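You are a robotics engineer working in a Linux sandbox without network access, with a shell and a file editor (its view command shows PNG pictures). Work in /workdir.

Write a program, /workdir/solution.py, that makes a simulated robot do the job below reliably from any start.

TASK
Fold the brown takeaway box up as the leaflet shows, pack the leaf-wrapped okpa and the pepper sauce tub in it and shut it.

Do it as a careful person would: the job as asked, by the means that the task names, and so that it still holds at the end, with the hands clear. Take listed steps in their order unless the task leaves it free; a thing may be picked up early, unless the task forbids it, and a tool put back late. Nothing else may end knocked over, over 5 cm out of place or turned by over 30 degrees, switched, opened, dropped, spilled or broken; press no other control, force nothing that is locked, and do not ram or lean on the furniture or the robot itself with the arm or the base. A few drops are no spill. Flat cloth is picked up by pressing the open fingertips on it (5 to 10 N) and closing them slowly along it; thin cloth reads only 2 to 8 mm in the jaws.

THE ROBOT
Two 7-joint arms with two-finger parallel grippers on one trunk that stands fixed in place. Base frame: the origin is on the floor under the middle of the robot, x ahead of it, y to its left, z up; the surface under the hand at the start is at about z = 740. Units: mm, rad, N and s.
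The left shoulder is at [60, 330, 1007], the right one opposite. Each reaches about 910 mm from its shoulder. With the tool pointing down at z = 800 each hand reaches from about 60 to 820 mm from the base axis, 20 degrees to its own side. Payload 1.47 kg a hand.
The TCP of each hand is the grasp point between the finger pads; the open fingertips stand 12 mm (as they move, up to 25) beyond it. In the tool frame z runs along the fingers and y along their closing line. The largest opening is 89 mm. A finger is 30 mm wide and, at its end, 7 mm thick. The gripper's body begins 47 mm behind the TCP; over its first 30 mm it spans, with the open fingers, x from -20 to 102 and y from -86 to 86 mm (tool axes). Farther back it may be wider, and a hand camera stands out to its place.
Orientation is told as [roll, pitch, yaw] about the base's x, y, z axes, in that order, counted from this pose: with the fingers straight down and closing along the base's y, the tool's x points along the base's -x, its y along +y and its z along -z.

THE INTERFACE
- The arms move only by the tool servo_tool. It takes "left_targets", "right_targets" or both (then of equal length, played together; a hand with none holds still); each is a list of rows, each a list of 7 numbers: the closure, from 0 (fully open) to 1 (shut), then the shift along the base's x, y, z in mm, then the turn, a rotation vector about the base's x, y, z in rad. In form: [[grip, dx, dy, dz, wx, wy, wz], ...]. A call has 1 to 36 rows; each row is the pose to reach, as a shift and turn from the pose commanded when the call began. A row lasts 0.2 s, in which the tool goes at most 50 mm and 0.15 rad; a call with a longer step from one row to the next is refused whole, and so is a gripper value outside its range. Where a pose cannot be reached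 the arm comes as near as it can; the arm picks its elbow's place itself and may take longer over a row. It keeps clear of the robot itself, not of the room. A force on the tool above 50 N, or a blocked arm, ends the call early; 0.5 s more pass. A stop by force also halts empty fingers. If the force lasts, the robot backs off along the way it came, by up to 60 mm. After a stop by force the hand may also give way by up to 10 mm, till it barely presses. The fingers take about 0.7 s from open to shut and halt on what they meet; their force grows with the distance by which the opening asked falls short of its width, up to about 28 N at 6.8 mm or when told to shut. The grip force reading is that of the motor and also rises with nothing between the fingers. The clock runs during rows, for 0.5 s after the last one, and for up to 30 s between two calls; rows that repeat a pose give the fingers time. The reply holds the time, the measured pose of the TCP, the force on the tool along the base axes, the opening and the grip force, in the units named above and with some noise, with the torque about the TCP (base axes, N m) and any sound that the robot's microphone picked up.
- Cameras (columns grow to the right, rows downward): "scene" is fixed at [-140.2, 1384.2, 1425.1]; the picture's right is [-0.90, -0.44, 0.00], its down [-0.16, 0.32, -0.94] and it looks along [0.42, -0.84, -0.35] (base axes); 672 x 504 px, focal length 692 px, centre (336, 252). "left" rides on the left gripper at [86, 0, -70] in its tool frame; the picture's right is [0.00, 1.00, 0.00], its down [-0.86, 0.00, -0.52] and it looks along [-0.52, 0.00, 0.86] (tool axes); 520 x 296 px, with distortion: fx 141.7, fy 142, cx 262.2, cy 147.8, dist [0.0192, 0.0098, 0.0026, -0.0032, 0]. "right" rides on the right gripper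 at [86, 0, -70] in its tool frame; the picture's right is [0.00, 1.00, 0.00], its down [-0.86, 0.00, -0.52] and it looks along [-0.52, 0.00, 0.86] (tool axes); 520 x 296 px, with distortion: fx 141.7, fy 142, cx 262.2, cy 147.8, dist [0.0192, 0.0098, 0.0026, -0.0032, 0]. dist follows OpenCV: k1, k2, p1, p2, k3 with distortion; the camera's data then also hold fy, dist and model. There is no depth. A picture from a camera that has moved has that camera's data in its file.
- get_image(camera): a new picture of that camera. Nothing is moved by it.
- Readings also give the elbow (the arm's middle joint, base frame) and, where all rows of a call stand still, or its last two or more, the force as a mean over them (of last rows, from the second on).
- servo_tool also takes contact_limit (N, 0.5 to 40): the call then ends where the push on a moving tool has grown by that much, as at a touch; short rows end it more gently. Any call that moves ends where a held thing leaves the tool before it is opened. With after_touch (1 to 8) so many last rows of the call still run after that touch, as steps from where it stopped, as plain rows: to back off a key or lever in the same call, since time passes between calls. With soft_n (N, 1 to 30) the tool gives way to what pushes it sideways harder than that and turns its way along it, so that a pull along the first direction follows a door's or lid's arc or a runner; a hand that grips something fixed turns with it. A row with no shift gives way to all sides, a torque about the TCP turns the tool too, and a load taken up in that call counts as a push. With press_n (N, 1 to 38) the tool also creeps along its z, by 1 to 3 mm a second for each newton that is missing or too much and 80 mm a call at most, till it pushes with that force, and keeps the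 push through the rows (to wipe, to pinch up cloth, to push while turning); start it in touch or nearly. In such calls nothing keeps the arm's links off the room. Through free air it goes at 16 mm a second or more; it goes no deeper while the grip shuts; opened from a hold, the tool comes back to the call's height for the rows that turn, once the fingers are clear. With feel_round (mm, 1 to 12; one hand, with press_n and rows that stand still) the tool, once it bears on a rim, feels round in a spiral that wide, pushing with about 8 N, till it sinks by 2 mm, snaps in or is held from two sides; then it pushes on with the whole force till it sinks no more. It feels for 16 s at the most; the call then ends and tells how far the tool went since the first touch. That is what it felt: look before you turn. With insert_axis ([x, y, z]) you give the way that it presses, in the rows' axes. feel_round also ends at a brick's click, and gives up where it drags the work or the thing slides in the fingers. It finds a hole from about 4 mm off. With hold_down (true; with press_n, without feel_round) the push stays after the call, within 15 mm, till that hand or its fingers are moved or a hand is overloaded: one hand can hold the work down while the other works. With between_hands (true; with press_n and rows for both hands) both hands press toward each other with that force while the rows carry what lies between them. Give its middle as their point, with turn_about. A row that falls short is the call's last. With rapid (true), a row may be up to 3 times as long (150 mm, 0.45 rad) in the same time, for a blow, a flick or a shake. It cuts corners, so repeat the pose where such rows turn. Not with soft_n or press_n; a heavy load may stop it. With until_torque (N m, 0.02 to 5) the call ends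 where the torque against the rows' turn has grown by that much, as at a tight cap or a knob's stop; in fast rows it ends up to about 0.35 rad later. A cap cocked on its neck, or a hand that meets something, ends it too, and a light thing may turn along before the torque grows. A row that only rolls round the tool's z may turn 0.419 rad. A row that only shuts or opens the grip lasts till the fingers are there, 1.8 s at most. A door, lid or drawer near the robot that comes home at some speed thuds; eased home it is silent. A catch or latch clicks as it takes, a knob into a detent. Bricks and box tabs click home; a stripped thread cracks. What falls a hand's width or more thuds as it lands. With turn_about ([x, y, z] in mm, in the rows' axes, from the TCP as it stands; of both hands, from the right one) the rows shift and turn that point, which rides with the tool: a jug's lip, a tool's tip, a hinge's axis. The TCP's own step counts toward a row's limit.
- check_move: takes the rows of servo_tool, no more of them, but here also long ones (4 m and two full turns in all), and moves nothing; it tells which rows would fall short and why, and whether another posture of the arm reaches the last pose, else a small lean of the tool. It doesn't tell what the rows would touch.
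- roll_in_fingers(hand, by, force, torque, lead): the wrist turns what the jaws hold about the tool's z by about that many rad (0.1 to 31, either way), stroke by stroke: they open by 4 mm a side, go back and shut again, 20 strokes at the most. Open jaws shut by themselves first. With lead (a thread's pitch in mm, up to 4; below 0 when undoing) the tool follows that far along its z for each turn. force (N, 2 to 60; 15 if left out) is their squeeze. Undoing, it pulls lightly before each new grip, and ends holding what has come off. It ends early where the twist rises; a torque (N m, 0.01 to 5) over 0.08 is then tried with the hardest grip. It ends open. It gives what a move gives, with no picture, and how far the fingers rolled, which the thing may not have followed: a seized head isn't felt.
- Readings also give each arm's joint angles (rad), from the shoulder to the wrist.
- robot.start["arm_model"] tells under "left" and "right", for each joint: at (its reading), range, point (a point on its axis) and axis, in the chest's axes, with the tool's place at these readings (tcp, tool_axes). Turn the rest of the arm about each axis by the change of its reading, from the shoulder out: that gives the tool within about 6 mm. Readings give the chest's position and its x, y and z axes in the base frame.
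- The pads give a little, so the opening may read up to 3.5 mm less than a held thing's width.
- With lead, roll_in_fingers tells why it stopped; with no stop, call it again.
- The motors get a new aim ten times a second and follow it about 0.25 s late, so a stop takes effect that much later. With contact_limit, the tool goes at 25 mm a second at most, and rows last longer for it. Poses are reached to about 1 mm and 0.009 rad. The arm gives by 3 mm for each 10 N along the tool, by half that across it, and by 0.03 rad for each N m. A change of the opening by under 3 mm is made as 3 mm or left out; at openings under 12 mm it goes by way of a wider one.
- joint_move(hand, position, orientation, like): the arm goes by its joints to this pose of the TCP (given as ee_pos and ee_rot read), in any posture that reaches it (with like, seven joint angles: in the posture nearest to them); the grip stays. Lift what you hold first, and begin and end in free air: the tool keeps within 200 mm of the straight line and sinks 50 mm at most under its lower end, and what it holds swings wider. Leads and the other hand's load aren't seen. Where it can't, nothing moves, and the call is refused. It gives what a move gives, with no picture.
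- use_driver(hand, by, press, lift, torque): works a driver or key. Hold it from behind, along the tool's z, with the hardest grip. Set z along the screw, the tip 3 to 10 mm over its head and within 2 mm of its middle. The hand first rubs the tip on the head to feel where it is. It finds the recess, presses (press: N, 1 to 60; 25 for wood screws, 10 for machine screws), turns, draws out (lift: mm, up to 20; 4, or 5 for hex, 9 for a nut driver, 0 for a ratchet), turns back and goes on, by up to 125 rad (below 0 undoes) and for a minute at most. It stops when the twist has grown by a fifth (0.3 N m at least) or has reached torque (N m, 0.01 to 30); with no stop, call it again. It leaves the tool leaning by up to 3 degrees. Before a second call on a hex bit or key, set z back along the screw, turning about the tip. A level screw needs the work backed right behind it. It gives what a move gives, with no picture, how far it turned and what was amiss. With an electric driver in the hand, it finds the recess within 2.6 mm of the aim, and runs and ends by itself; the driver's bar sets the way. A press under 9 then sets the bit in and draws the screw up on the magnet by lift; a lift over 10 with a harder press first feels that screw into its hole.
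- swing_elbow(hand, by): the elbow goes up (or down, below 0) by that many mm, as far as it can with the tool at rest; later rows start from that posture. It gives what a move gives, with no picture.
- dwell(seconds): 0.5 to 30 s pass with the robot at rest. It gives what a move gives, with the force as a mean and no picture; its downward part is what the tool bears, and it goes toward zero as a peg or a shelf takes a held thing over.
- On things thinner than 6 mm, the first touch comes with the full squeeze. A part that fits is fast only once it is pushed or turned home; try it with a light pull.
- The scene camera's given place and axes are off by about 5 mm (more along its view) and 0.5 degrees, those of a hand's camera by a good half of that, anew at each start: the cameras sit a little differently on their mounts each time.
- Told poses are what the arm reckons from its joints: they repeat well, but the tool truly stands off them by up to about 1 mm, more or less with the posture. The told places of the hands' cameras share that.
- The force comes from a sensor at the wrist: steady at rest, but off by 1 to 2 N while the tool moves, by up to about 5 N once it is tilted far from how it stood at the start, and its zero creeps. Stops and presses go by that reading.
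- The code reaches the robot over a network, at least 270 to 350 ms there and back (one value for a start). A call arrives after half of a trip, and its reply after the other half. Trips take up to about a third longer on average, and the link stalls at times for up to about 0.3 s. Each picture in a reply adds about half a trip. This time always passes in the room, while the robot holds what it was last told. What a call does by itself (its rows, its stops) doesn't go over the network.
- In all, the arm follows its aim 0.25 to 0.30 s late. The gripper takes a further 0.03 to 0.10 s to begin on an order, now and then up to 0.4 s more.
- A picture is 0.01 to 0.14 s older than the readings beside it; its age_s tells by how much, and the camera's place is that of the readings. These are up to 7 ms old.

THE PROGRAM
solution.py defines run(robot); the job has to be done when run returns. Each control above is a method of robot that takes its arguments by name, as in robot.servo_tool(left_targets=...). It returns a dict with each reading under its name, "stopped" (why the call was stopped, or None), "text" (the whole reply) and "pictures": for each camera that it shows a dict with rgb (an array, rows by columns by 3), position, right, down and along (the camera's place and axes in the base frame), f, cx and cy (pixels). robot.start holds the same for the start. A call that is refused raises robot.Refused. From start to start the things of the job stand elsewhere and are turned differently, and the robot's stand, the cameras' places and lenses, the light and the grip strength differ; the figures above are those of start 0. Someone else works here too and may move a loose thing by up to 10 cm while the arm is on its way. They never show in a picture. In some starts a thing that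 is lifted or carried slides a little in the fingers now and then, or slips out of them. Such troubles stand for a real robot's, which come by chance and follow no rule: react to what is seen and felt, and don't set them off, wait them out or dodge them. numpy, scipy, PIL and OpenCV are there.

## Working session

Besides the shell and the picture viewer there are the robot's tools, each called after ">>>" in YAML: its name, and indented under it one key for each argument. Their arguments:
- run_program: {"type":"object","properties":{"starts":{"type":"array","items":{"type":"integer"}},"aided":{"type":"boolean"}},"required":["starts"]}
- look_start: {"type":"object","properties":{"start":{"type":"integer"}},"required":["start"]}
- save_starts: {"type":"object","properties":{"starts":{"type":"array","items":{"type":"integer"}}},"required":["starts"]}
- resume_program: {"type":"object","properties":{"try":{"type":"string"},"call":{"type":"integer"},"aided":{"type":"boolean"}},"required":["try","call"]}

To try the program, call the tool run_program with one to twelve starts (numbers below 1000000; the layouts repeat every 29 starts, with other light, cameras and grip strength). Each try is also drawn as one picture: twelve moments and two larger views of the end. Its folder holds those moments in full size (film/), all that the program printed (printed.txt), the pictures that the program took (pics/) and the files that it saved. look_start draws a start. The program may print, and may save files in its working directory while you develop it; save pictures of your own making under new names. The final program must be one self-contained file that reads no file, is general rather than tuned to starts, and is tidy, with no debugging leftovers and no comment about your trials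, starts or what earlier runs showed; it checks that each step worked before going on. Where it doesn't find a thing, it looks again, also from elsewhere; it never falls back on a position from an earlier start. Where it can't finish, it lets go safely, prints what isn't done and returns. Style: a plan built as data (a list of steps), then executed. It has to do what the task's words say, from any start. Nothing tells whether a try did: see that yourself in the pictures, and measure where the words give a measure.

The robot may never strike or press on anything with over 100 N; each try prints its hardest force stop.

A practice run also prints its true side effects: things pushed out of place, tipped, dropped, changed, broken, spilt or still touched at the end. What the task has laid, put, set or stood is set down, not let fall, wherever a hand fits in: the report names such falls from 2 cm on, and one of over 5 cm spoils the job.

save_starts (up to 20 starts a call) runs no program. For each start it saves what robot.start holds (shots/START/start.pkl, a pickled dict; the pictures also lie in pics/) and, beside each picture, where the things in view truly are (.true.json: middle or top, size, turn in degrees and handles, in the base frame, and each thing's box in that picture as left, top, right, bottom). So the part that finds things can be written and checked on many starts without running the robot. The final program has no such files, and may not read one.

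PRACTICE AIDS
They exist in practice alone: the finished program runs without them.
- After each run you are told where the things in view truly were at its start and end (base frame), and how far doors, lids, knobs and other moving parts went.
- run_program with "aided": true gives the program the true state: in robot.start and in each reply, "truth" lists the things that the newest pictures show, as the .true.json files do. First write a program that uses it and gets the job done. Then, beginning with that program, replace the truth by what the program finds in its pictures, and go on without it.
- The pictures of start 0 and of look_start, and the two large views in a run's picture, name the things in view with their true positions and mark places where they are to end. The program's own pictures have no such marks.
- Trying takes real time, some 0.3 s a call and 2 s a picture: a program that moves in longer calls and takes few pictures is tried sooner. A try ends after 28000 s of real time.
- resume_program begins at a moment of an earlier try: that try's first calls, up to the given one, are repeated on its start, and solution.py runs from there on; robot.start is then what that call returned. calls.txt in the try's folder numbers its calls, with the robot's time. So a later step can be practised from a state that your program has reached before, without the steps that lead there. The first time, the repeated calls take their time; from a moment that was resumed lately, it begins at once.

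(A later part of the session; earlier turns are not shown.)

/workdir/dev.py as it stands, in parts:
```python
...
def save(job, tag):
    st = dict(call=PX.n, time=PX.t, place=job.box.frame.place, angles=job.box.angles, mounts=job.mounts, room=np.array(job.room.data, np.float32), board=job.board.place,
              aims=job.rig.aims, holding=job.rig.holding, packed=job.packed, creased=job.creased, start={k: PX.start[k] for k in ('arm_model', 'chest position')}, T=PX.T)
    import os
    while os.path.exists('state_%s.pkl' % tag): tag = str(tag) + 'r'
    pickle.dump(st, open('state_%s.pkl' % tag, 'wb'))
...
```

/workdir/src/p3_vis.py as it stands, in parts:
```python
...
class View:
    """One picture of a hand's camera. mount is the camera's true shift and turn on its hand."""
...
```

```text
truly, parts that move: brown takeaway box front wall turns from 90 (shut) to 0 (open) degrees: -0 at the start, -0.2 to 90.5 on the way, 89.4 at the end; brown takeaway box wall top turns from 90 (shut) to 0 (open) degrees: -0 at the start, -0 to 88 on the way, 86.2 at the end; brown takeaway box inner wall turns from 90 (shut) to 0 (open) degrees: -0 at the start, -0 to 127.4 on the way, 93 at the end; brown takeaway box left front ear turns from 90 (shut) to 0 (open) degrees: -0 at the start, -24.1 to 149.6 on the way, 89.6 at the end; brown takeaway box right front ear turns from 90 (shut) to 0 (open) degrees: -0 at the start, -20.2 to 147.1 on the way, 89.6 at the end; brown takeaway box left side turns from 90 (shut) to 0 (open) degrees: 0 at the start, 0 to 144.8 on the way, 89.4 at the end; brown takeaway box right side turns from 90 (shut) to 0 (open) degrees: 0 at the start, 0 to 143.4 on the way, 89.4 at the end; brown takeaway box back wall turns from 90 (shut) to 0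 (open) degrees: -0 at the start, -0.5 to 90.5 on the way, 87.5 at the end

start 1024: the program ran to its end; ended at 205 s after 102 calls; force stops 0; side effects: none; picture: runs/088_start1024/film.png
truly, at the start (base frame, mm): brown takeaway box middle [428.0, 228.0, 741.0], turned -57.0 degrees; leaf-wrapped okpa middle [408.0, -102.0, 765.0], turned 97.0 degrees; brown takeaway box inside top [430.0, 228.0, 743.0], turned -57.0 degrees; pepper sauce tub middle [494.0, -96.0, 764.0], turned 94.0 degrees; brown takeaway box left lid wing middle [539.0, 427.0, 741.0], turned to 0.0 degrees (shut 90.0, open 0.0); brown takeaway box left back ear middle [449.0, 380.0, 741.0], turned to 0.0 degrees (shut 90.0, open 0.0); brown takeaway box lid middle [594.0, 336.0, 741.0], turned to 0.0 degrees (shut 90.0, open 0.0); brown takeaway box back wall middle [514.0, 283.0, 741.0], turned to -0.0 degrees (shut 90.0, open 0.0); brown takeaway box left side middle [364.0, 325.0, 741.0], turned to 0.0 degrees (shut 90.0, open 0.0); serving board middle [450.0, -99.0, 744.0], turned 94.0 degrees; brown takeaway box lid flap middle [671.0, 387.0, 741.0], turned to 0.0 degrees (shut 90.0, open 0.0); brown takeaway box right front ear middle [407.0, 74.0, 741.0], turned to -0.0 degrees (shut 90.0, open 0.0); brown takeaway box right lid wing middle [655.0, 250.0, 741.0], turned to 0.0 degrees (shut 90.0, open 0.0); brown takeaway box right back ear middle [577.0, 186.0, 741.0], turned to 0.0 degrees (shut 90.0, open 0.0); brown takeaway box left front ear middle [279.0, 269.0, 741.0], turned to -0.0 degrees (shut 90.0, open 0.0); brown takeaway box right side middle [493.0, 130.0, 741.0], turned to 0.0 degrees (shut 90.0, open 0.0)
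truly, at the end (base frame, mm): brown takeaway box middle [428.0, 228.0, 741.0], turned -57.0 degrees; leaf-wrapped okpa middle [408.0, -102.0, 765.0], turned 97.0 degrees; brown takeaway box inside top [430.0, 228.0, 743.0], turned -57.0 degrees; pepper sauce tub middle [494.0, -96.0, 764.0], turned 94.0 degrees; brown takeaway box left lid wing middle [539.0, 427.0, 741.0], turned to 0.0 degrees (shut 90.0, open 0.0); brown takeaway box left back ear middle [449.0, 380.0, 741.0], turned to 0.0 degrees (shut 90.0, open 0.0); serving board middle [450.0, -99.0, 744.0], turned 94.0 degrees; brown takeaway box lid middle [594.0, 336.0, 741.0], turned to 0.0 degrees (shut 90.0, open 0.0); brown takeaway box left side middle [364.0, 325.0, 741.0], turned to 0.0 degrees (shut 90.0, open 0.0); brown takeaway box back wall middle [514.0, 283.0, 741.0], turned to -0.0 degrees (shut 90.0, open 0.0); box leaflet middle [732.0, -185.0, 873.0], turned -89.0 degrees; brown takeaway box lid flap middle [671.0, 387.0, 741.0], turned to 0.0 degrees (shut 90.0, open 0.0); brown takeaway box right front ear middle [407.0, 74.0, 741.0], turned to -0.0 degrees (shut 90.0, open 0.0); brown takeaway box right lid wing middle [655.0, 250.0, 741.0], turned to 0.0 degrees (shut 90.0, open 0.0); brown takeaway box left front ear middle [279.0, 269.0, 741.0], turned to -0.0 degrees (shut 90.0, open 0.0); brown takeaway box right back ear middle [577.0, 186.0, 741.0], turned to 0.0 degrees (shut 90.0, open 0.0)
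truly, parts that move: brown takeaway box left lid wing turns from 90 (shut) to 0 (open) degrees: 0 at the start, 0 to 0 on the way, 0 at the end; brown takeaway box left back ear turns from 90 (shut) to 0 (open) degrees: 0 at the start, 0 to 0 on the way, 0 at the end; brown takeaway box lid turns from 90 (shut) to 0 (open) degrees: 0 at the start, 0 to 0 on the way, 0 at the end; brown takeaway box back wall turns from 90 (shut) to 0 (open) degrees: -0 at the start, -0 to -0 on the way, -0 at the end; brown takeaway box left side turns from 90 (shut) to 0 (open) degrees: 0 at the start, 0 to 0 on the way, 0 at the end; brown takeaway box lid flap turns from 90 (shut) to 0 (open) degrees: 0 at the start, 0 to 0 on the way, 0 at the end; brown takeaway box right front ear turns from 90 (shut) to 0 (open) degrees: -0 at the start, -0 to -0 on the way, -0 at the end; brown takeaway box right lid wing turns from 90 (shut) to 0 (open) degrees: 0 at the start, 0 to 0 on the way, 0 at the end
While trying to raise the sides: the blank does not lie still
While trying to raise the sides: the blank does not lie still
While trying to raise the sides: the blank does not lie still
While trying to raise the sides: the blank does not lie still
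While trying to raise the sides: the blank does not lie still
While trying to raise the sides: the blank does not lie still
While trying to raise the sides: the blank does not lie still
Not done: raise the sides; turn the right ears in; turn the left ears in; raise the front wall and lock it; raise the back wall; fold the left wing; fold the flap; fold the right wing; set the tray down; pack the okpa; pack the sauce tub; shut the lid

start 1025: the program ran to its end; ended at 1047 s after 414 calls; force stops 0; side effects: none; picture: runs/088_start1025/film.png
truly, at the start (base frame, mm): brown takeaway box middle [539.0, 119.0, 741.0], turned -91.0 degrees; leaf-wrapped okpa middle [510.0, -270.0, 765.0], turned 175.0 degrees; brown takeaway box inside top [541.0, 119.0, 743.0], turned -91.0 degrees; pepper sauce tub middle [522.0, -184.0, 764.0], turned 172.0 degrees; brown takeaway box left side middle [542.0, 236.0, 741.0], turned to 0.0 degrees (shut 90.0, open 0.0); brown takeaway box left back ear middle [643.0, 233.0, 741.0], turned to 0.0 degrees (shut 90.0, open 0.0); brown takeaway box left front ear middle [439.0, 238.0, 741.0], turned to -0.0 degrees (shut 90.0, open 0.0); brown takeaway box back wall middle [641.0, 117.0, 741.0], turned to -0.0 degrees (shut 90.0, open 0.0); brown takeaway box left lid wing middle [743.0, 220.0, 741.0], turned to 0.0 degrees (shut 90.0, open 0.0); brown takeaway box front wall middle [437.0, 121.0, 741.0], turned to -0.0 degrees (shut 90.0, open 0.0); brown takeaway box wall top middle [409.0, 122.0, 741.0], turned to -0.0 degrees (shut 90.0, open 0.0); serving board middle [516.0, -229.0, 744.0], turned 172.0 degrees; brown takeaway box lid middle [737.0, 114.0, 741.0], turned to 0.0 degrees (shut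 90.0, open 0.0); brown takeaway box inner wall middle [381.0, 122.0, 741.0], turned to -0.0 degrees (shut 90.0, open 0.0); brown takeaway box right side middle [536.0, 2.0, 741.0], turned to 0.0 degrees (shut 90.0, open 0.0); brown takeaway box right back ear middle [638.0, 0.0, 741.0], turned to 0.0 degrees (shut 90.0, open 0.0)
truly, at the end (base frame, mm): brown takeaway box middle [439.0, 105.0, 741.0], turned -6.0 degrees; serving board middle [516.0, -229.0, 744.0], turned 172.0 degrees; brown takeaway box wall top middle [431.0, 31.0, 792.0], turned to 84.7 degrees (shut 90.0, open 0.0); brown takeaway box inner wall middle [432.0, 35.0, 768.0], turned to 94.4 degrees (shut 90.0, open 0.0); box leaflet middle [745.0, -232.0, 873.0], turned -92.0 degrees; brown takeaway box lid middle [439.0, 112.0, 793.0], turned to 91.7 degrees (shut 90.0, open 0.0); brown takeaway box right side middle [530.0, 96.0, 767.0], turned to 89.4 degrees (shut 90.0, open 0.0); brown takeaway box back wall middle [446.0, 182.0, 767.0], turned to 87.4 degrees (shut 90.0, open 0.0); brown takeaway box left back ear middle [382.0, 184.0, 767.0], turned to 89.4 degrees (shut 90.0, open 0.0); brown takeaway box left lid wing middle [354.0, 117.0, 774.0], turned to 96.0 degrees (shut 90.0, open 0.0); brown takeaway box left side middle [347.0, 113.0, 767.0], turned to 89.4 degrees (shut 90.0, open 0.0)
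truly, parts that move: brown takeaway box left side turns from 90 (shut) to 0 (open) degrees: 0 at the start, 0 to 143.6 on the way, 89.4 at the end; brown takeaway box left back ear turns from 90 (shut) to 0 (open) degrees: 0 at the start, -20.7 to 151.6 on the way, 89.4 at the end; brown takeaway box left front ear turns from 90 (shut) to 0 (open) degrees: -0 at the start, -20.7 to 151.3 on the way, 89.6 at the end; brown takeaway box back wall turns from 90 (shut) to 0 (open) degrees: -0 at the start, -0.6 to 90.5 on the way, 87.4 at the end; brown takeaway box left lid wing turns from 90 (shut) to 0 (open) degrees: 0 at the start, 0 to 161.5 on the way, 96 at the end; brown takeaway box front wall turns from 90 (shut) to 0 (open) degrees: -0 at the start, -0.2 to 90.5 on the way, 89.4 at the end; brown takeaway box wall top turns from 90 (shut) to 0 (open) degrees: -0 at the start, -0 to 87.7 on the way, 84.7 at the end; brown takeaway box lid turns from 90 (shut) to 0 (open) degrees: 0 at the start, -0.4 to 91.7 on the way, 91.7 at the end

start 1026: the program ran to its end; ended at 1123 s after 443 calls; force stops 0; side effects: none; picture: runs/088_start1026/film.png
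truly, at the start (base frame, mm): brown takeaway box middle [401.0, 245.0, 741.0], turned -94.0 degrees; leaf-wrapped okpa middle [271.0, -48.0, 765.0], turned 116.0 degrees; brown takeaway box inside top [402.0, 245.0, 743.0], turned -94.0 degrees; pepper sauce tub middle [352.0, -15.0, 764.0], turned 113.0 degrees; box leaflet middle [590.0, -181.0, 873.0], turned -91.0 degrees; brown takeaway box left side middle [408.0, 362.0, 741.0], turned to 0.0 degrees (shut 90.0, open 0.0); brown takeaway box left back ear middle [509.0, 355.0, 741.0], turned to 0.0 degrees (shut 90.0, open 0.0); brown takeaway box back wall middle [502.0, 239.0, 741.0], turned to -0.0 degrees (shut 90.0, open 0.0); brown takeaway box left front ear middle [306.0, 368.0, 741.0], turned to -0.0 degrees (shut 90.0, open 0.0); brown takeaway box front wall middle [299.0, 252.0, 741.0], turned to -0.0 degrees (shut 90.0, open 0.0); serving board middle [310.0, -32.0, 744.0], turned 113.0 degrees; brown takeaway box wall top middle [271.0, 253.0, 741.0], turned to -0.0 degrees (shut 90.0, open 0.0); brown takeaway box left lid wing middle [608.0, 338.0, 741.0], turned to 0.0 degrees (shut 90.0, open 0.0); brown takeaway box right back ear middle [494.0, 122.0, 741.0], turned to 0.0 degrees (shut 90.0, open 0.0); brown takeaway box lid middle [599.0, 232.0, 741.0], turned to 0.0 degrees (shut 90.0, open 0.0); brown takeaway box right side middle [393.0, 129.0, 741.0], turned to 0.0 degrees (shut 90.0, open 0.0)
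truly, at the end (base frame, mm): box leaflet middle [590.0, -181.0, 873.0], turned -91.0 degrees; brown takeaway box wall top middle [470.0, 76.0, 792.0], turned to 85.5 degrees (shut 90.0, open 0.0); serving board middle [310.0, -32.0, 744.0], turned 113.0 degrees; brown takeaway box back wall middle [487.0, 226.0, 767.0], turned to 87.4 degrees (shut 90.0, open 0.0); brown takeaway box inner wall middle [471.0, 80.0, 767.0], turned to 93.7 degrees (shut 90.0, open 0.0); brown takeaway box lid middle [479.0, 156.0, 793.0], turned to 91.5 degrees (shut 90.0, open 0.0); brown takeaway box left lid wing middle [394.0, 162.0, 774.0], turned to 96.2 degrees (shut 90.0, open 0.0); brown takeaway box left side middle [387.0, 159.0, 767.0], turned to 89.4 degrees (shut 90.0, open 0.0); brown takeaway box right side middle [570.0, 139.0, 767.0], turned to 89.4 degrees (shut 90.0, open 0.0)
truly, parts that move: brown takeaway box left side turns from 90 (shut) to 0 (open) degrees: 0 at the start, 0 to 145.2 on the way, 89.4 at the end; brown takeaway box left back ear turns from 90 (shut) to 0 (open) degrees: 0 at the start, -25.1 to 148.6 on the way, 89.4 at the end; brown takeaway box back wall turns from 90 (shut) to 0 (open) degrees: -0 at the start, -0.7 to 90.5 on the way, 87.4 at the end; brown takeaway box left front ear turns from 90 (shut) to 0 (open) degrees: -0 at the start, -25.2 to 150.5 on the way, 89.6 at the end; brown takeaway box front wall turns from 90 (shut) to 0 (open) degrees: -0 at the start, -0.2 to 90.5 on the way, 89.4 at the end; brown takeaway box wall top turns from 90 (shut) to 0 (open) degrees: -0 at the start, -0 to 87.8 on the way, 85.5 at the end; brown takeaway box left lid wing turns from 90 (shut) to 0 (open) degrees: 0 at the start, 0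 to 161.5 on the way, 96.2 at the end; brown takeaway box right back ear turns from 90 (shut) to 0 (open) degrees: 0 at the start, -17.7 to 150 on the way, 89.4 at the end
```

```bash
cd /workdir; ls runs/088_start1024 runs/088_start1024/pics | head -80; cat runs/088_start1021/calls.txt | cut -c1-160 | sed -n 95,300p | awk '{print}' | head -120
```

```text
runs/088_start1024:
calls.txt
film
film.png
pics
printed.txt
solution.py

runs/088_start1024/pics:
000_left.json
000_left.png
000_right.json
000_right.png
000_scene.json
000_scene.png
002_right.json
002_right.png
005_right.json
005_right.png
008_left.json
008_left.png
010_left.json
010_left.png
013_right.json
013_right.png
015_right.json
015_right.png
018_right.json
018_right.png
021_right.json
021_right.png
023_right.json
023_right.png
026_left.json
026_left.png
028_left.json
028_left.png
031_right.json
031_right.png
033_right.json
033_right.png
036_right.json
036_right.png
039_right.json
039_right.png
041_right.json
041_right.png
044_left.json
044_left.png
046_left.json
046_left.png
049_right.json
049_right.png
051_right.json
051_right.png
054_right.json
054_right.png
057_right.json
057_right.png
059_right.json
059_right.png
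062_left.json
062_left.png
064_left.json
064_left.png
067_right.json
067_right.png
069_right.json
069_right.png
072_right.json
072_right.png
075_right.json
075_right.png
077_right.json
077_right.png
080_left.json
080_left.png
082_left.json
082_left.png
085_right.json
95 211.2 s servo_tool
96 211.6 s get_image
97 214.1 s servo_tool
98 217.1 s servo_tool
99 221.3 s servo_tool
100 223.5 s servo_tool
101 225.6 s servo_tool
102 225.9 s get_image
103 229.7 s joint_move
104 230.8 s joint_move
105 232.4 s servo_tool
106 232.7 s get_image
107 235.2 s servo_tool
108 238.1 s servo_tool
109 238.4 s get_image
110 240.1 s servo_tool
111 245.8 s servo_tool
112 254.6 s dwell
113 256.4 s servo_tool
114 259.0 s servo_tool
115 264.8 s servo_tool
116 273.6 s dwell
117 275.4 s servo_tool
118 277.2 s servo_tool
119 279.3 s servo_tool
120 281.3 s servo_tool
121 282.8 s joint_move
122 284.4 s servo_tool
123 284.7 s get_image
124 287.2 s servo_tool
125 290.9 s servo_tool
126 292.9 s servo_tool
127 294.9 s servo_tool
128 298.3 s joint_move
129 300.0 s servo_tool
130 302.2 s joint_move
131 304.6 s servo_tool
132 304.9 s get_image
133 307.1 s joint_move
134 308.8 s servo_tool
135 309.1 s get_image
136 311.6 s servo_tool
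137 314.6 s servo_tool
138 318.9 s servo_tool
139 320.9 s servo_tool
140 323.0 s servo_tool
141 323.3 s get_image
142 325.6 s joint_move
143 327.2 s servo_tool
144 330.5 s joint_move
145 332.1 s servo_tool
146 332.4 s get_image
147 335.0 s servo_tool
148 338.0 s servo_tool
149 338.3 s get_image
150 340.2 s servo_tool
151 345.8 s servo_tool
152 354.6 s dwell
153 356.5 s servo_tool
154 358.3 s servo_tool
155 360.3 s servo_tool
156 362.4 s servo_tool
157 364.1 s joint_move
158 365.7 s servo_tool
159 366.0 s get_image
160 368.5 s servo_tool
161 372.1 s servo_tool
162 374.2 s servo_tool
163 376.2 s servo_tool
164 379.5 s joint_move
165 381.1 s servo_tool
166 382.5 s joint_move
167 384.1 s servo_tool
168 384.4 s get_image
169 386.1 s joint_move
170 390.0 s joint_move
171 391.6 s joint_move
172 393.2 s servo_tool
173 396.5 s joint_move
174 398.1 s servo_tool
175 398.4 s get_image
176 400.9 s servo_tool
177 403.9 s servo_tool
178 404.2 s get_image
179 406.4 s servo_tool
180 408.4 s servo_tool
181 410.4 s servo_tool
182 414.7 s joint_move
183 416.1 s joint_move
184 417.8 s servo_tool
185 418.0 s get_image
186 420.6 s servo_tool
187 423.8 s servo_tool
188 425.8 s servo_tool
189 427.8 s servo_tool
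190 431.1 s joint_move
191 432.8 s servo_tool
192 434.1 s joint_move
193 435.8 s servo_tool
194 436.1 s get_image
195 437.8 s joint_move
196 441.7 s joint_move
197 443.4 s joint_move
198 445.0 s servo_tool
199 448.3 s joint_move
200 449.9 s servo_tool
201 450.2 s get_image
202 452.8 s servo_tool
203 455.8 s servo_tool
204 456.1 s get_image
205 458.2 s servo_tool
206 460.2 s servo_tool
207 462.3 s servo_tool
208 466.5 s joint_move
209 467.9 s joint_move
210 469.6 s servo_tool
211 469.9 s get_image
212 472.4 s servo_tool
213 475.4 s servo_tool
214 477.4 s servo_tool
```

View /workdir/runs/088_start1021/film.png

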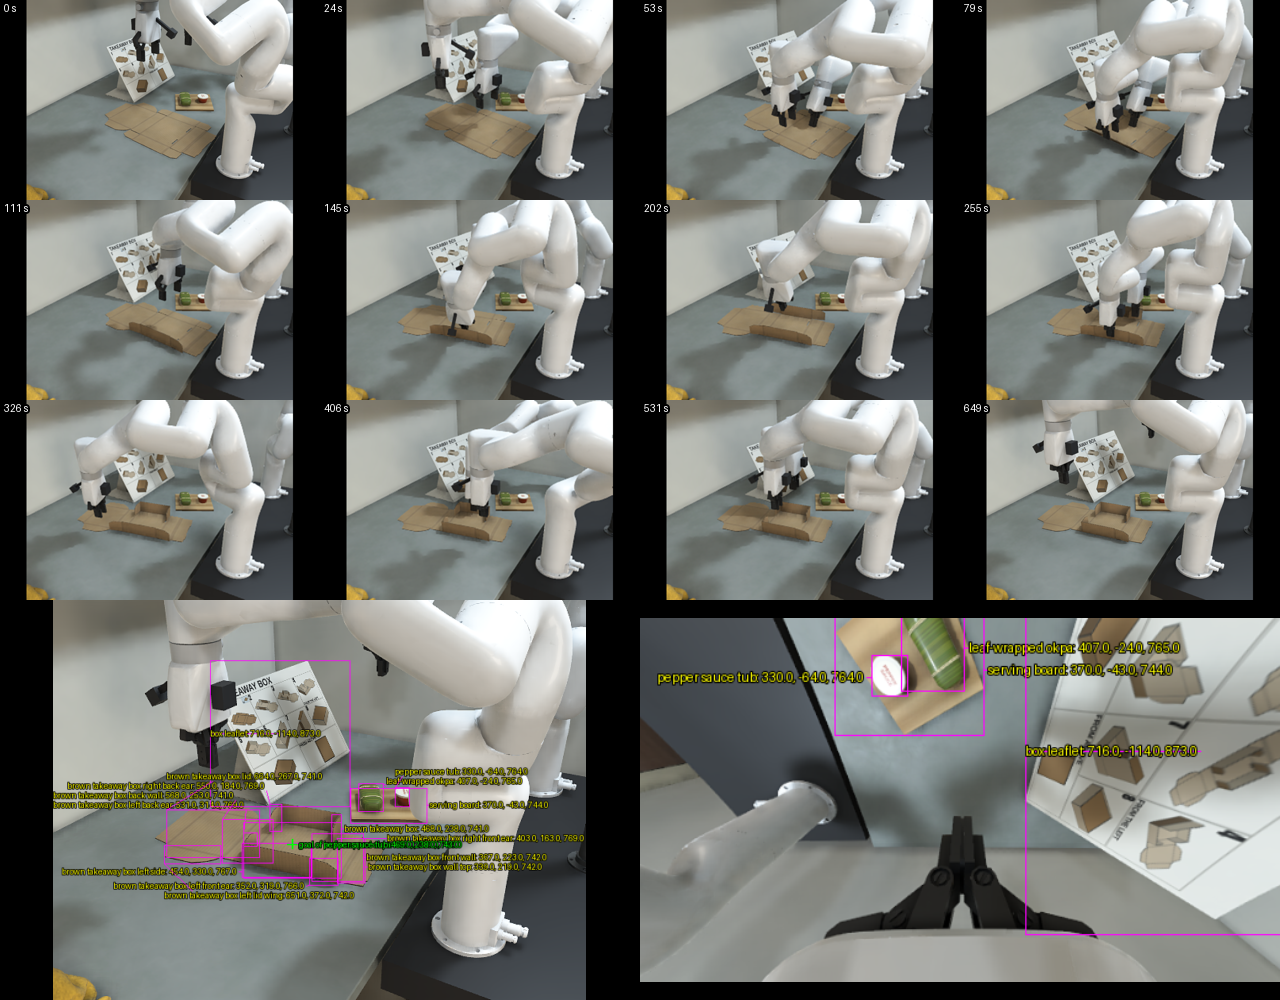

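```bash
cd /workdir && cat runs/088_start1024/pics/013_right.json | head -40; python3 - <<'EOF'
from PIL import Image
d='runs/088_start1024/pics/'
names=['002_right','005_right','008_left','010_left','013_right','015_right','018_right','031_right']
im=Image.new('RGB',(1040,296*4))
for k,n in enumerate(names): im.paste(Image.open(d+n+'.png'),(520*(k%2),296*(k//2)))
im.save('/tmp/a.png')
EOF
cat dev.py; ls
```

```text
{"position": [357.6, 159.7, 951.5], "right": [-0.5457, 0.8381, 0.0005], "down": [0.7176, 0.467, 0.5168], "along": [0.4328, 0.2824, -0.8561], "f": 141.7, "cx": 262.2, "cy": 147.8, "fy": 142.0, "dist": [0.0192, 0.0098, 0.0026, -0.0032, 0], "model": "radial", "age_s": 0.052}

# ================================================================ practice harness (not part of the final program)
import base64, pickle, traceback, time
STATE = None
def log(*a):
    with open('log.txt', 'a') as f: print(*a, file=f)
def short(name): return ''.join(w[0] for w in name.split()).upper()
class Proxy:
    def __init__(s, robot):
        s.r = robot; s.start = robot.start; s.Refused = robot.Refused; s.n = STATE['call'] if STATE else 0; s.T = {}; s.t = 0; s.job = None; s.prev = ''
        s.keep(robot.start)
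    def keep(s, r):
        for t in r.get('truth') or []: s.T[t['name'].replace('brown takeaway box ', '')] = t
        s.t = r.get('time', s.t)
    def frame(s):
        b = s.T.get('brown takeaway box')
        return Frame(*b['centre'][:2] - END * (1 - cs(b['tilt'])[0]) * cs(b['yaw'] + 90), b['yaw'] + 90) if b else (s.job.box.frame if s.job.box else WORLD)
    def angles(s): return {short(n): round(t['now']) for n, t in sorted(s.T.items()) if abs(t.get('now', 0)) > 1.6}
    def __getattr__(s, name):
        def call(**kw):
            try: r = getattr(s.r, name)(**kw)
            except s.Refused as e:
                log('   REFUSED', name, str(e)[:200]); raise
            s.n += 1; s.keep(r)
            if name == 'get_image': return r
            F = s.frame(); rig = s.job.rig; old = rig.reading; rig.reading = r
            hands = [h for h in HANDS if h + '_targets' in kw or kw.get('hand') == h or name == 'dwell']
            o = '%d %s' % (s.n, 'J' if name == 'joint_move' else 'D' if name == 'dwell' else 'P' if 'press_n' in kw else 's')
            for h in hands:
                o += ' %s:%.0f,%.0f,%.1f g%.0f' % (h[0], *F.local(rig.pose(h)[:3]), rig.pose(h)[6])
                f = rig.force(h) @ F.axes
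                if 40 < rig.pose(h)[6] < 60 and r[h + '_finger_force'] > 2.5: o += ' G%.1f' % r[h + '_finger_force']
                if np.abs(f).max() > 1.5: o += ' F%.0f,%.0f,%.0f' % tuple(f)
            c = gap_between(rig.balls('left'), rig.balls('right')); c2 = min(gap_to(s.job.room, rig.balls(h)) for h in HANDS)
            if c < 12: o += ' ARMS%.0f' % c
            if r['right_elbow'][1] < -375: o += ' ELBOW%.0f' % r['right_elbow'][1]
            if c2 < 5: o += ' ROOM%.0f' % c2
            rig.reading = old
            A = s.angles(); P = getattr(s, 'A', None) if 'A' in s.__dict__ else {}
            ch = [k for k in sorted(set(A) | set(P)) if abs(A.get(k, 0) - P.get(k, 0)) >= 2]
            s.A = {**P, **{k: A.get(k, 0) for k in ch}}
            o += ''.join(' %s=%d' % (k, A.get(k, 0)) for k in ch)
            b = s.T.get('brown takeaway box')
            if b:
                now = np.array([*F.place, b['tilt']])
                if 'B' not in s.__dict__ or np.abs(now - s.B).max() >= 2: s.B = now; o += ' box=%d,%d,%d,t%d' % tuple(now)
            ex = [l[:150] for l in r['text'].split('\n') if l and not l.startswith(('time', 'left_', 'right_', 'chest', 'left joints', 'right joints', 'taken', 'stops so', 'hardest', 'head pan'))]
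            if 'truth' in r and name != 'joint_move':
                for n, k in (('leaf-wrapped okpa', 'OK'), ('pepper sauce tub', 'TUB')):
                    t = s.T.get(n)
                    if t and np.abs(np.subtract(t['centre'], s.__dict__.get(k, 0))).max() >= 2: s.__dict__[k] = t['centre']; o += ' %s=%d,%d,%d,y%d,t%d' % (k, *F.local(t['centre']), wrap(t['yaw'] - F.heading), t['tilt'])
            if ex or name == 'joint_move': o += ' j%s' % np.round(r[hands[0] + '_joint angles'], 1)
            log(o, *(ex if ex else ()))
            return r
        return call
_fit_box = fit_box
def fit_box(views, box, slack=None, calibrate=False):
    b, shares, doubt = _fit_box(views, box, slack, calibrate); F = PX.frame(); A = PX.angles()
    d = np.r_[F.local(b.frame.origin)[:2], wrap(b.frame.heading - F.heading)]
    off = ''.join(' %s %.0f/%d' % (short(n), a, A.get(short(n).replace('F', 'LF') if n == 'flap' else short(n).replace('W', 'LW') if 'wing' in n else short(n), PX.T['brown takeaway box']['tilt'] if n == 'base' and PX.T else 0)) for n, a in b.angles.items() if slack and slack.get(n, 0) > 2)
    log('   fit', ''.join(v.hand[0] for v in views), 'err %.1f,%.1f,%.1f' % tuple(d), 'share', np.round(shares, 2), 'doubt %.1f' % doubt, off, *(['mount', views[0].mount.round(1)] if calibrate else []))
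    return b, shares, doubt
def _logged(food, key):
    def find(*a):
        F = _finds[key](*a); t = PX.T.get(key)
        log('   food', food.name, F and F.place.round(1), t and (t['centre'], t['yaw'], t['tilt'])); return F
    return find
_finds = {'leaf-wrapped okpa': find_okpa, 'pepper sauce tub': find_tub}
_wrapped = {'okpa': _logged(OKPA, 'leaf-wrapped okpa'), 'sauce tub': _logged(TUB, 'pepper sauce tub')}
Food.find = property(lambda s: _wrapped[s.name])
_best_of = best_of
def best_of(choices, clearance):
    t = time.time(); c = _best_of(choices, clearance); dt = time.time() - t
    def tell(x):
        if isinstance(x, Frame): return str(x.place.round())
        if isinstance(x, np.ndarray): return str(x.round())
        if isinstance(x, list): return 'via %s' % x[len(x) // 2].place.round()
        return type(x).__name__ + str({k: v for k, v in vars(x).items() if k in ('hand', 'side', 'name', 'yaw')}) if hasattr(x, '__dict__') else str(x)
    if not isinstance(c, np.ndarray): log('   chose', *map(tell, c if isinstance(c, tuple) else [c]), 'room %.0f' % clearance(c, -99), '%.1fs' % dt)
    return c
_init = Failed.__init__
def _failed(self, *a): _init(self, *a); log('   FAILED', *a)
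Failed.__init__ = _failed
def save(job, tag):
    st = dict(call=PX.n, time=PX.t, place=job.box.frame.place, angles=job.box.angles, mounts=job.mounts, room=np.array(job.room.data, np.float32), board=job.board.place,
              aims=job.rig.aims, holding=job.rig.holding, packed=job.packed, creased=job.creased, start={k: PX.start[k] for k in ('arm_model', 'chest position')}, T=PX.T)
    import os
    while os.path.exists('state_%s.pkl' % tag): tag = str(tag) + 'r'
    pickle.dump(st, open('state_%s.pkl' % tag, 'wb'))
_do = do
def do(job, step):
    k = PLAN.index(step); log('== step', k, step.title, 'call', PX.n, 't=%.0f' % PX.t, PX.angles()); save(job, k); _do(job, step)
_Job = Job
class Job(_Job):
    def __init__(s, robot):
        super().__init__(robot); robot.job = s
        if STATE:
            s.box = Box(Frame(*STATE['place']), STATE['angles']); s.mounts = STATE['mounts']; s.room = cKDTree(STATE['room']); s.leaflet = cKDTree(STATE['room'][361:361 + 2580]); s.board = Frame(*STATE['board'])
            s.rig.aims = STATE['aims']; s.rig.holding = STATE['holding']; s.packed = dict(STATE['packed']) if isinstance(STATE['packed'], dict) else dict.fromkeys(STATE['packed'], 30)
            s.surveyed = True; s.creased = dict(STATE.get('creased', {}))
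_run = run
def run(robot):
    global PX
    PX = Proxy(robot)
    if STATE: PX.start = {**robot.start, **STATE['start']}; PX.T = {**STATE['T'], **PX.T}
    try:
        if 'experiment' in globals(): experiment(Job(PX))
        else: _run(PX)
    except Exception:
        log(*[l.strip()[-60:] for l in traceback.format_exc().split('\n') if 'File' in l or 'Error' in l][-5:])
    log('== end call', PX.n, 't=%.0f' % PX.t, PX.angles())
    if PX.job.box and PX.job.board: save(PX.job, 'end')
    print('t=%.0f' % PX.t, PX.angles())
B
L
M
M2
P
S
__pycache__
a.txt
b.txt
bak068
build.py
dev.py
e.py
e_close_ok.py
ed.py
final_v1.py
kin.py
lay.py
lib0.py
m1.txt
m2.txt
mock.py
mock_extra.py
mont.py
pics
rect.py
runs
shots
solution.py
src
start0
steps.py
t.py
t10.py
t11.py
t12.py
t13.py
t14.py
t15.py
t2.py
t3.py
t4.py
t5.py
t6.py
t7.py
t8.py
t9.py
v
v.png
x1.py
x2.py
x3.py
x4.py
xlib.py
```

View /tmp/a.png

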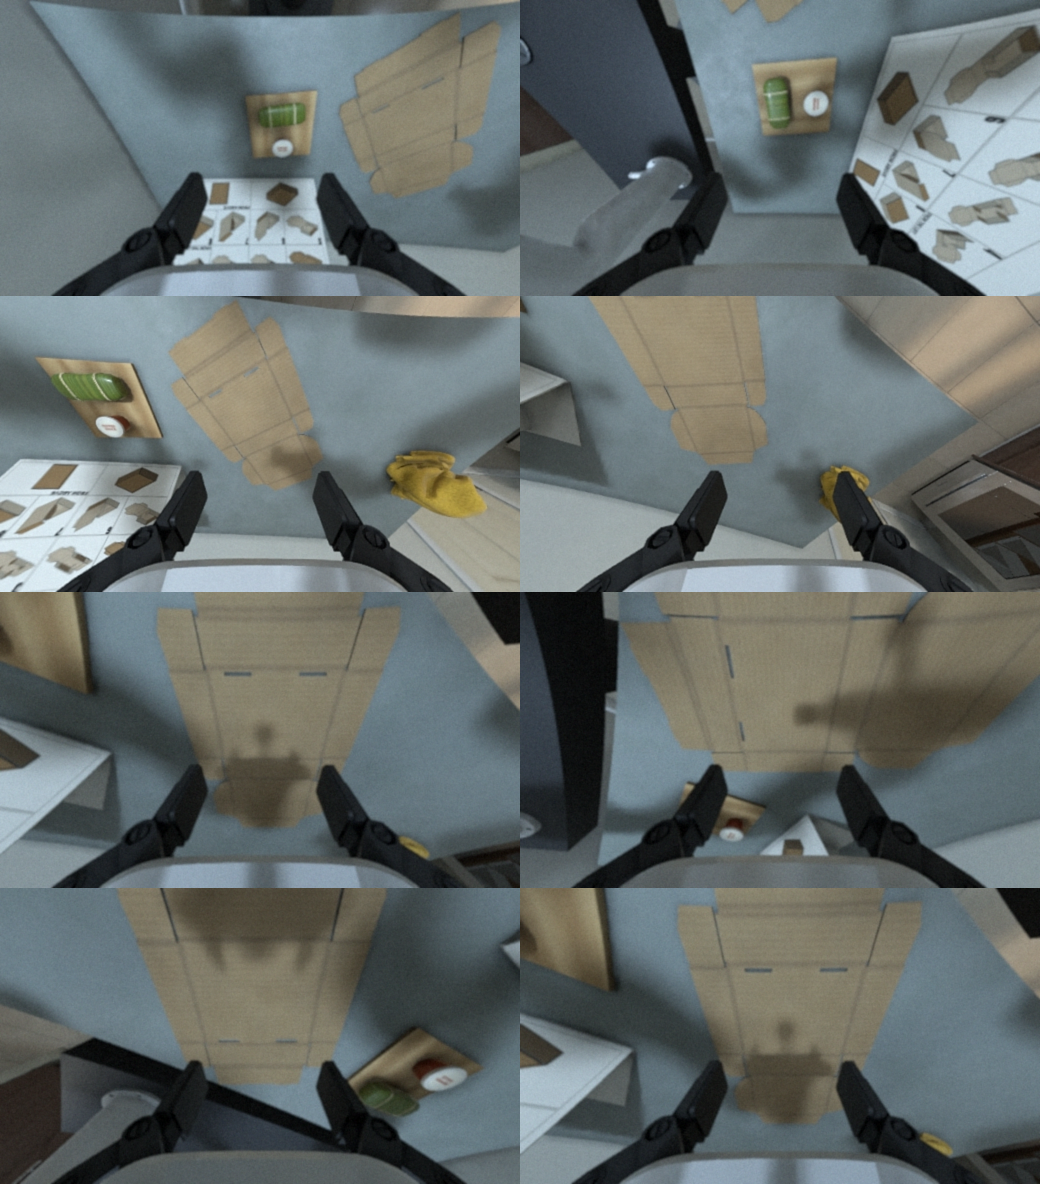

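```bash
cd /workdir && cat > vlib.py <<'EOF'
import json,glob,numpy as np,cv2
from PIL import Image
import importlib.util,sys
def load(path=None):
    src=''.join(open(f).read() for f in sorted(glob.glob('/workdir/src/p*.py'))) if path is None else open(path).read()
    import types; m=types.ModuleType('sol'); exec(compile(src,'sol','exec'),m.__dict__); return m
def pic(p):
    d=json.load(open(p[:-4]+'.json')); d['rgb']=np.array(Image.open(p).convert('RGB')); return d
FAR=np.array([[5000.,5000,5000,1]])
def view(m,p,mount=None):
    return m.View(pic(p),'left' if 'left' in p else 'right',np.zeros(6) if mount is None else mount,FAR)
EOF
cat > t16.py <<'EOF'
from vlib import *
m=load()
for run in sorted(glob.glob('runs/088*')):
    out=[]
    ps=sorted(p for p in glob.glob(run+'/pics/*.png') if 'scene' not in p and '/000_' not in p)[:10]
    for p in ps:
        v=view(m,p); rgb=cv2.GaussianBlur(pic(p)['rgb'].astype(np.float32),(0,0),0.6)+1
        raw=(rgb[...,0]-rgb[...,2])/(rgb[...,0]+rgb[...,2]); ok=v.valid>0
        grey=ok&(np.abs(rgb[...,0]-rgb[...,2])<0.2*v.light)
        h,e=np.histogram(raw[ok],np.arange(-.4,.5,.02)); lo=h[:22].argmax()
        out.append('%s %.2f/%.2f'%(v.hand[0],e[lo]+.01,np.median(raw[grey])))
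    print(run[-4:],' '.join(out))
EOF
python3 t16.py
```

```text
1015 r 0.01/0.02 r 0.01/0.03 l 0.03/0.03 l 0.03/0.03 r 0.01/0.02 r 0.01/0.02 r 0.01/0.02 l 0.03/0.03 l 0.03/0.03 l 0.03/0.03
1016 r -0.01/0.03 r 0.03/0.01 l 0.01/0.02 l 0.01/0.01 r -0.01/-0.00 r -0.01/-0.00 r -0.01/0.00 l 0.01/0.01 l 0.01/0.01 l 0.01/0.02
1017 r 0.01/-0.01 r -0.01/-0.02 l -0.05/-0.02 l -0.05/-0.01 r -0.03/-0.03 r -0.03/-0.03 r -0.03/-0.03 l -0.05/-0.04 l -0.03/-0.04 l -0.05/-0.04
1018 r 0.03/0.05 r 0.03/0.06 l 0.03/0.05 l 0.03/0.05 r 0.03/0.04 r 0.03/0.04 r 0.03/0.04 l 0.03/0.04 l 0.03/0.04 l 0.03/0.04
1019 r 0.03/0.03 r 0.01/0.03 l 0.01/0.01 l 0.01/0.01 r 0.01/0.02 r 0.03/0.02 r 0.03/0.03 l 0.01/0.01 l 0.01/0.01 l 0.01/0.01
1020 r -0.03/-0.01 r -0.03/-0.02 l -0.01/-0.01 l -0.01/-0.01 r -0.01/-0.02 r -0.03/-0.02 r -0.03/-0.02 l -0.01/-0.01 l -0.01/-0.01 l -0.01/-0.01
1021 r -0.01/-0.03 r -0.01/-0.03 l -0.09/-0.07 l -0.09/-0.06 r -0.05/-0.05 r -0.07/-0.04 r -0.05/-0.05 l -0.09/-0.08 l -0.09/-0.03 l -0.09/-0.08
1022 r 0.01/0.02 r -0.01/0.02 l 0.01/0.01 l 0.01/0.01 r -0.01/-0.00 r -0.01/0.00 r -0.01/-0.00 l 0.01/0.00 l 0.01/0.00 l 0.01/0.00
1023 r -0.03/-0.03 r -0.03/-0.02 l -0.03/-0.03 l -0.03/-0.03 r -0.03/-0.02 r -0.03/-0.03 r -0.03/-0.02 l -0.03/-0.03 l -0.03/-0.04 l -0.03/-0.03
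1024 r -0.07/-0.07 r -0.07/-0.06 l -0.09/-0.08 l -0.09/-0.07 r -0.11/-0.03 r -0.11/0.09 r -0.11/-0.06 r -0.13/-0.07 r -0.07/-0.07 l -0.09/-0.07
1025 r -0.01/0.01 r -0.03/0.02 l -0.01/-0.00 l -0.01/-0.00 r -0.01/0.00 r -0.01/-0.00 r -0.01/0.00 l -0.01/-0.01 l -0.01/-0.01 l -0.01/-0.01
1026 r -0.01/0.00 r -0.03/0.01 l -0.05/-0.04 l -0.05/-0.04 r -0.01/-0.02 r -0.01/-0.02 r -0.01/-0.02 l -0.05/-0.04 l -0.05/-0.04 l -0.05/-0.04
```

```bash
cd /workdir && ls shots | wc -l; ls runs | wc -l; cat > t17.py <<'EOF'
from vlib import *
m=load()
seen=set(); rows=[]
for run in sorted(glob.glob('runs/0[6-9]*'),reverse=True):
    st=run.split('start')[1]
    ps=sorted(p for p in glob.glob(run+'/pics/*.png') if 'scene' not in p and '/000_' not in p)
    if st in seen or len(ps)<25: continue
    seen.add(st); o=st.rjust(5)
    for hand in ('left','right'):
        T=[];C=[];first=None
        for p in [p for p in ps if hand in p]:
            P=pic(p); rgb=cv2.GaussianBlur(P['rgb'].astype(np.float32),(0,0),0.6)+1; light=rgb.mean(2)
            ok=light>0.3*np.median(light[:148]); ok[230:]=False
            raw=((rgb[...,0]-rgb[...,2])/(rgb[...,0]+rgb[...,2]))[ok]
            e=np.arange(-.4,.6,.01); h=np.histogram(raw,e)[0].astype(np.float32); h=cv2.GaussianBlur(h[:,None],(0,0),1.5)[:,0]; c=e[:-1]+.005
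            if first is None: first=c[h.argmax()]
            w=np.abs(c-first)<.09; t=c[w][h[w].argmax()]; T.append(t)
            w=(c>t+.12)&(c<t+.35); C.append(c[w][h[w].argmax()]-t)
        o+=' | %s first %.2f table %.2f [%.2f %.2f] card %.2f [%.2f %.2f]'%(hand[0],first,np.median(T),*np.percentile(T,[3,97]),np.median(C),*np.percentile(C,[10,90]))
    print(o)
EOF
python3 t17.py
```

```text
29
153
 1026 | l first -0.04 table -0.04 [-0.04 -0.03] card 0.23 [0.22 0.26] | r first -0.00 table -0.01 [-0.02 0.01] card 0.23 [0.21 0.25]
 1025 | l first -0.00 table -0.00 [-0.01 0.00] card 0.21 [0.20 0.24] | r first -0.00 table -0.00 [-0.01 0.03] card 0.22 [0.19 0.29]
 1024 | l first -0.08 table -0.08 [-0.08 -0.07] card 0.22 [0.21 0.22] | r first -0.11 table -0.11 [-0.12 -0.07] card 0.22 [0.14 0.22]
 1023 | l first -0.03 table -0.03 [-0.03 -0.02] card 0.22 [0.22 0.25] | r first -0.02 table -0.02 [-0.03 -0.01] card 0.23 [0.21 0.28]
 1022 | l first 0.01 table 0.01 [0.01 0.01] card 0.22 [0.21 0.24] | r first 0.01 table 0.01 [-0.00 0.02] card 0.22 [0.21 0.27]
 1021 | l first -0.09 table -0.09 [-0.10 -0.08] card 0.20 [0.20 0.22] | r first -0.05 table -0.04 [-0.06 -0.03] card 0.20 [0.20 0.22]
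 1020 | l first -0.01 table -0.01 [-0.01 0.00] card 0.22 [0.20 0.24] | r first -0.01 table -0.01 [-0.02 0.02] card 0.22 [0.20 0.25]
 1019 | l first 0.02 table 0.02 [0.01 0.02] card 0.23 [0.22 0.24] | r first 0.03 table 0.03 [0.02 0.04] card 0.23 [0.21 0.27]
 1018 | l first 0.05 table 0.05 [0.04 0.06] card 0.22 [0.22 0.24] | r first 0.05 table 0.05 [0.04 0.07] card 0.23 [0.21 0.26]
 1017 | l first -0.04 table -0.04 [-0.05 -0.01] card 0.20 [0.17 0.26] | r first 0.01 table -0.04 [-0.05 0.01] card 0.20 [0.15 0.26]
 1016 | l first 0.02 table 0.01 [0.01 0.02] card 0.22 [0.20 0.24] | r first -0.00 table -0.00 [-0.00 0.02] card 0.22 [0.20 0.30]
 1015 | l first 0.03 table 0.03 [0.03 0.04] card 0.22 [0.21 0.23] | r first 0.03 table 0.03 [0.02 0.04] card 0.22 [0.20 0.26]
  211 | l first 0.01 table 0.01 [0.01 0.02] card 0.22 [0.22 0.24] | r first -0.00 table -0.00 [-0.01 0.01] card 0.23 [0.21 0.28]
  210 | l first -0.02 table -0.02 [-0.03 -0.02] card 0.23 [0.22 0.23] | r first -0.01 table -0.02 [-0.02 0.01] card 0.23 [0.21 0.27]
  209 | l first -0.04 table -0.04 [-0.05 -0.03] card 0.22 [0.22 0.25] | r first -0.03 table -0.03 [-0.04 -0.00] card 0.23 [0.21 0.26]
  208 | l first -0.02 table -0.01 [-0.02 -0.01] card 0.23 [0.22 0.24] | r first 0.01 table 0.01 [-0.00 0.03] card 0.22 [0.21 0.26]
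  207 | l first -0.05 table -0.05 [-0.05 -0.04] card 0.23 [0.22 0.24] | r first -0.00 table -0.00 [-0.01 0.03] card 0.23 [0.21 0.26]
  206 | l first -0.01 table -0.00 [-0.01 0.01] card 0.22 [0.21 0.26] | r first -0.05 table -0.04 [-0.05 -0.01] card 0.22 [0.20 0.28]
  205 | l first 0.03 table 0.02 [0.02 0.03] card 0.23 [0.22 0.24] | r first 0.04 table 0.03 [0.03 0.04] card 0.23 [0.18 0.24]
  204 | l first -0.00 table -0.01 [-0.01 -0.00] card 0.22 [0.21 0.24] | r first -0.01 table -0.01 [-0.02 0.02] card 0.23 [0.17 0.27]
  203 | l first -0.00 table -0.00 [-0.00 0.01] card 0.23 [0.22 0.25] | r first 0.03 table 0.03 [0.02 0.05] card 0.22 [0.20 0.25]
  202 | l first -0.02 table -0.02 [-0.02 -0.02] card 0.21 [0.21 0.24] | r first 0.02 table 0.02 [0.01 0.04] card 0.22 [0.21 0.27]
  201 | l first -0.04 table -0.04 [-0.05 -0.04] card 0.21 [0.20 0.25] | r first -0.06 table -0.06 [-0.06 -0.02] card 0.22 [0.19 0.26]
  200 | l first -0.01 table -0.01 [-0.02 -0.01] card 0.22 [0.21 0.24] | r first -0.02 table -0.02 [-0.03 -0.00] card 0.22 [0.21 0.25]
  156 | l first 0.03 table 0.03 [0.03 0.03] card 0.22 [0.22 0.23] | r first 0.05 table 0.05 [0.05 0.05] card 0.25 [0.24 0.26]
  159 | l first 0.02 table 0.02 [0.02 0.02] card 0.24 [0.22 0.28] | r first -0.01 table -0.01 [-0.01 0.01] card 0.22 [0.21 0.23]
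  173 | l first 0.01 table 0.01 [-0.00 0.01] card 0.23 [0.22 0.25] | r first 0.09 table 0.09 [0.09 0.11] card 0.22 [0.22 0.27]
  172 | l first -0.04 table -0.04 [-0.04 -0.03] card 0.23 [0.22 0.24] | r first -0.00 table -0.01 [-0.01 0.02] card 0.23 [0.22 0.26]
  171 | l first -0.01 table -0.01 [-0.02 -0.01] card 0.23 [0.21 0.24] | r first -0.03 table -0.03 [-0.04 -0.01] card 0.22 [0.22 0.27]
  170 | l first 0.04 table 0.04 [0.03 0.04] card 0.22 [0.20 0.24] | r first 0.03 table 0.03 [0.02 0.05] card 0.22 [0.18 0.24]
  169 | l first 0.01 table 0.01 [0.01 0.01] card 0.23 [0.22 0.23] | r first 0.05 table 0.05 [0.04 0.06] card 0.23 [0.22 0.27]
  161 | l first -0.02 table -0.02 [-0.02 -0.01] card 0.22 [0.21 0.25] | r first -0.02 table -0.02 [-0.03 0.01] card 0.22 [0.20 0.28]
  151 | l first 0.01 table 0.01 [0.01 0.02] card 0.22 [0.22 0.24] | r first -0.00 table -0.01 [-0.01 -0.00] card 0.22 [0.21 0.25]
  146 | l first -0.01 table -0.01 [-0.02 -0.00] card 0.22 [0.21 0.25] | r first 0.05 table 0.05 [0.04 0.07] card 0.22 [0.21 0.29]
  134 | l first 0.02 table 0.02 [0.01 0.02] card 0.21 [0.21 0.23] | r first 0.05 table 0.05 [0.04 0.06] card 0.22 [0.20 0.25]
  127 | l first -0.02 table -0.02 [-0.03 -0.02] card 0.22 [0.21 0.25] | r first -0.02 table -0.03 [-0.04 -0.01] card 0.22 [0.21 0.24]
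  139 | l first -0.02 table -0.02 [-0.03 -0.02] card 0.22 [0.22 0.24] | r first -0.04 table -0.05 [-0.05 -0.04] card 0.22 [0.20 0.24]
  138 | l first -0.03 table -0.03 [-0.04 -0.02] card 0.22 [0.21 0.24] | r first -0.02 table -0.02 [-0.03 -0.00] card 0.23 [0.21 0.26]
  137 | l first 0.03 table 0.03 [0.02 0.08] card 0.22 [0.17 0.24] | r first -0.00 table -0.00 [-0.01 0.01] card 0.22 [0.19 0.26]
  136 | l first 0.03 table 0.02 [0.01 0.03] card 0.22 [0.21 0.24] | r first -0.02 table -0.02 [-0.03 0.01] card 0.22 [0.21 0.24]
  135 | l first 0.03 table 0.03 [0.03 0.04] card 0.22 [0.21 0.23] | r first 0.05 table 0.05 [0.04 0.05] card 0.22 [0.21 0.27]
  130 | l first -0.05 table -0.05 [-0.05 -0.04] card 0.21 [0.19 0.24] | r first -0.00 table -0.04 [-0.05 -0.00] card 0.21 [0.19 0.23]
  126 | l first -0.01 table -0.01 [-0.01 -0.00] card 0.22 [0.22 0.24] | r first 0.04 table 0.04 [0.03 0.05] card 0.23 [0.21 0.29]
  123 | l first 0.01 table 0.01 [-0.01 0.02] card 0.21 [0.20 0.25] | r first 0.04 table 0.04 [0.03 0.09] card 0.21 [0.15 0.27]
  120 | l first -0.06 table -0.06 [-0.06 -0.05] card 0.23 [0.22 0.25] | r first -0.09 table -0.09 [-0.10 -0.07] card 0.23 [0.20 0.29]
  116 | l first 0.06 table 0.05 [0.05 0.06] card 0.22 [0.21 0.24] | r first 0.08 table 0.07 [0.07 0.08] card 0.22 [0.20 0.25]
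   16 | l first -0.02 table -0.02 [-0.02 -0.02] card 0.23 [0.23 0.24] | r first -0.03 table -0.03 [-0.03 -0.03] card 0.24 [0.24 0.25]
    9 | l first 0.02 table 0.01 [0.01 0.02] card 0.23 [0.22 0.24] | r first -0.01 table -0.01 [-0.02 -0.01] card 0.23 [0.22 0.27]
    8 | l first 0.02 table 0.02 [0.01 0.02] card 0.22 [0.22 0.24] | r first 0.01 table 0.01 [0.00 0.02] card 0.23 [0.22 0.28]
    6 | l first 0.04 table 0.04 [0.03 0.05] card 0.23 [0.22 0.24] | r first 0.06 table 0.05 [0.04 0.06] card 0.23 [0.22 0.27]
    5 | l first 0.04 table 0.04 [0.04 0.05] card 0.22 [0.21 0.23] | r first 0.06 table 0.06 [0.05 0.07] card 0.22 [0.20 0.25]
    3 | l first -0.00 table -0.00 [-0.01 -0.00] card 0.22 [0.21 0.24] | r first 0.01 table 0.01 [-0.00 0.02] card 0.21 [0.21 0.27]
    2 | l first 0.01 table 0.01 [0.01 0.01] card 0.23 [0.22 0.24] | r first 0.04 table 0.03 [0.03 0.04] card 0.23 [0.19 0.25]
   17 | l first 0.05 table 0.05 [0.03 0.05] card 0.21 [0.20 0.24] | r first -0.04 table -0.03 [-0.05 -0.00] card 0.22 [0.20 0.30]
   15 | l first 0.02 table 0.01 [0.01 0.02] card 0.22 [0.22 0.24] | r first -0.04 table -0.05 [-0.05 -0.02] card 0.23 [0.22 0.24]
   13 | l first -0.02 table -0.02 [-0.03 -0.02] card 0.22 [0.22 0.24] | r first -0.01 table -0.01 [-0.01 0.01] card 0.22 [0.22 0.27]
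   12 | l first 0.08 table 0.08 [0.07 0.08] card 0.22 [0.21 0.24] | r first -0.02 table -0.02 [-0.03 -0.00] card 0.22 [0.21 0.27]
   25 | l first -0.06 table -0.07 [-0.07 -0.06] card 0.23 [0.22 0.24] | r first -0.02 table -0.03 [-0.04 -0.00] card 0.23 [0.21 0.25]
   23 | l first -0.01 table -0.02 [-0.02 -0.01] card 0.22 [0.21 0.24] | r first -0.00 table -0.01 [-0.01 -0.01] card 0.24 [0.21 0.25]
   14 | l first -0.05 table -0.05 [-0.06 -0.05] card 0.23 [0.22 0.24] | r first -0.01 table -0.02 [-0.02 0.01] card 0.23 [0.20 0.24]
   11 | l first -0.03 table -0.04 [-0.04 -0.03] card 0.23 [0.22 0.26] | r first 0.01 table -0.03 [-0.04 0.01] card 0.23 [0.21 0.25]
    1 | l first 0.03 table 0.03 [0.02 0.04] card 0.21 [0.20 0.24] | r first -0.00 table -0.00 [-0.01 0.03] card 0.22 [0.20 0.26]
    0 | l first 0.02 table 0.01 [-0.00 0.02] card 0.22 [0.21 0.24] | r first -0.00 table -0.00 [-0.00 0.01] card 0.24 [0.22 0.25]
```

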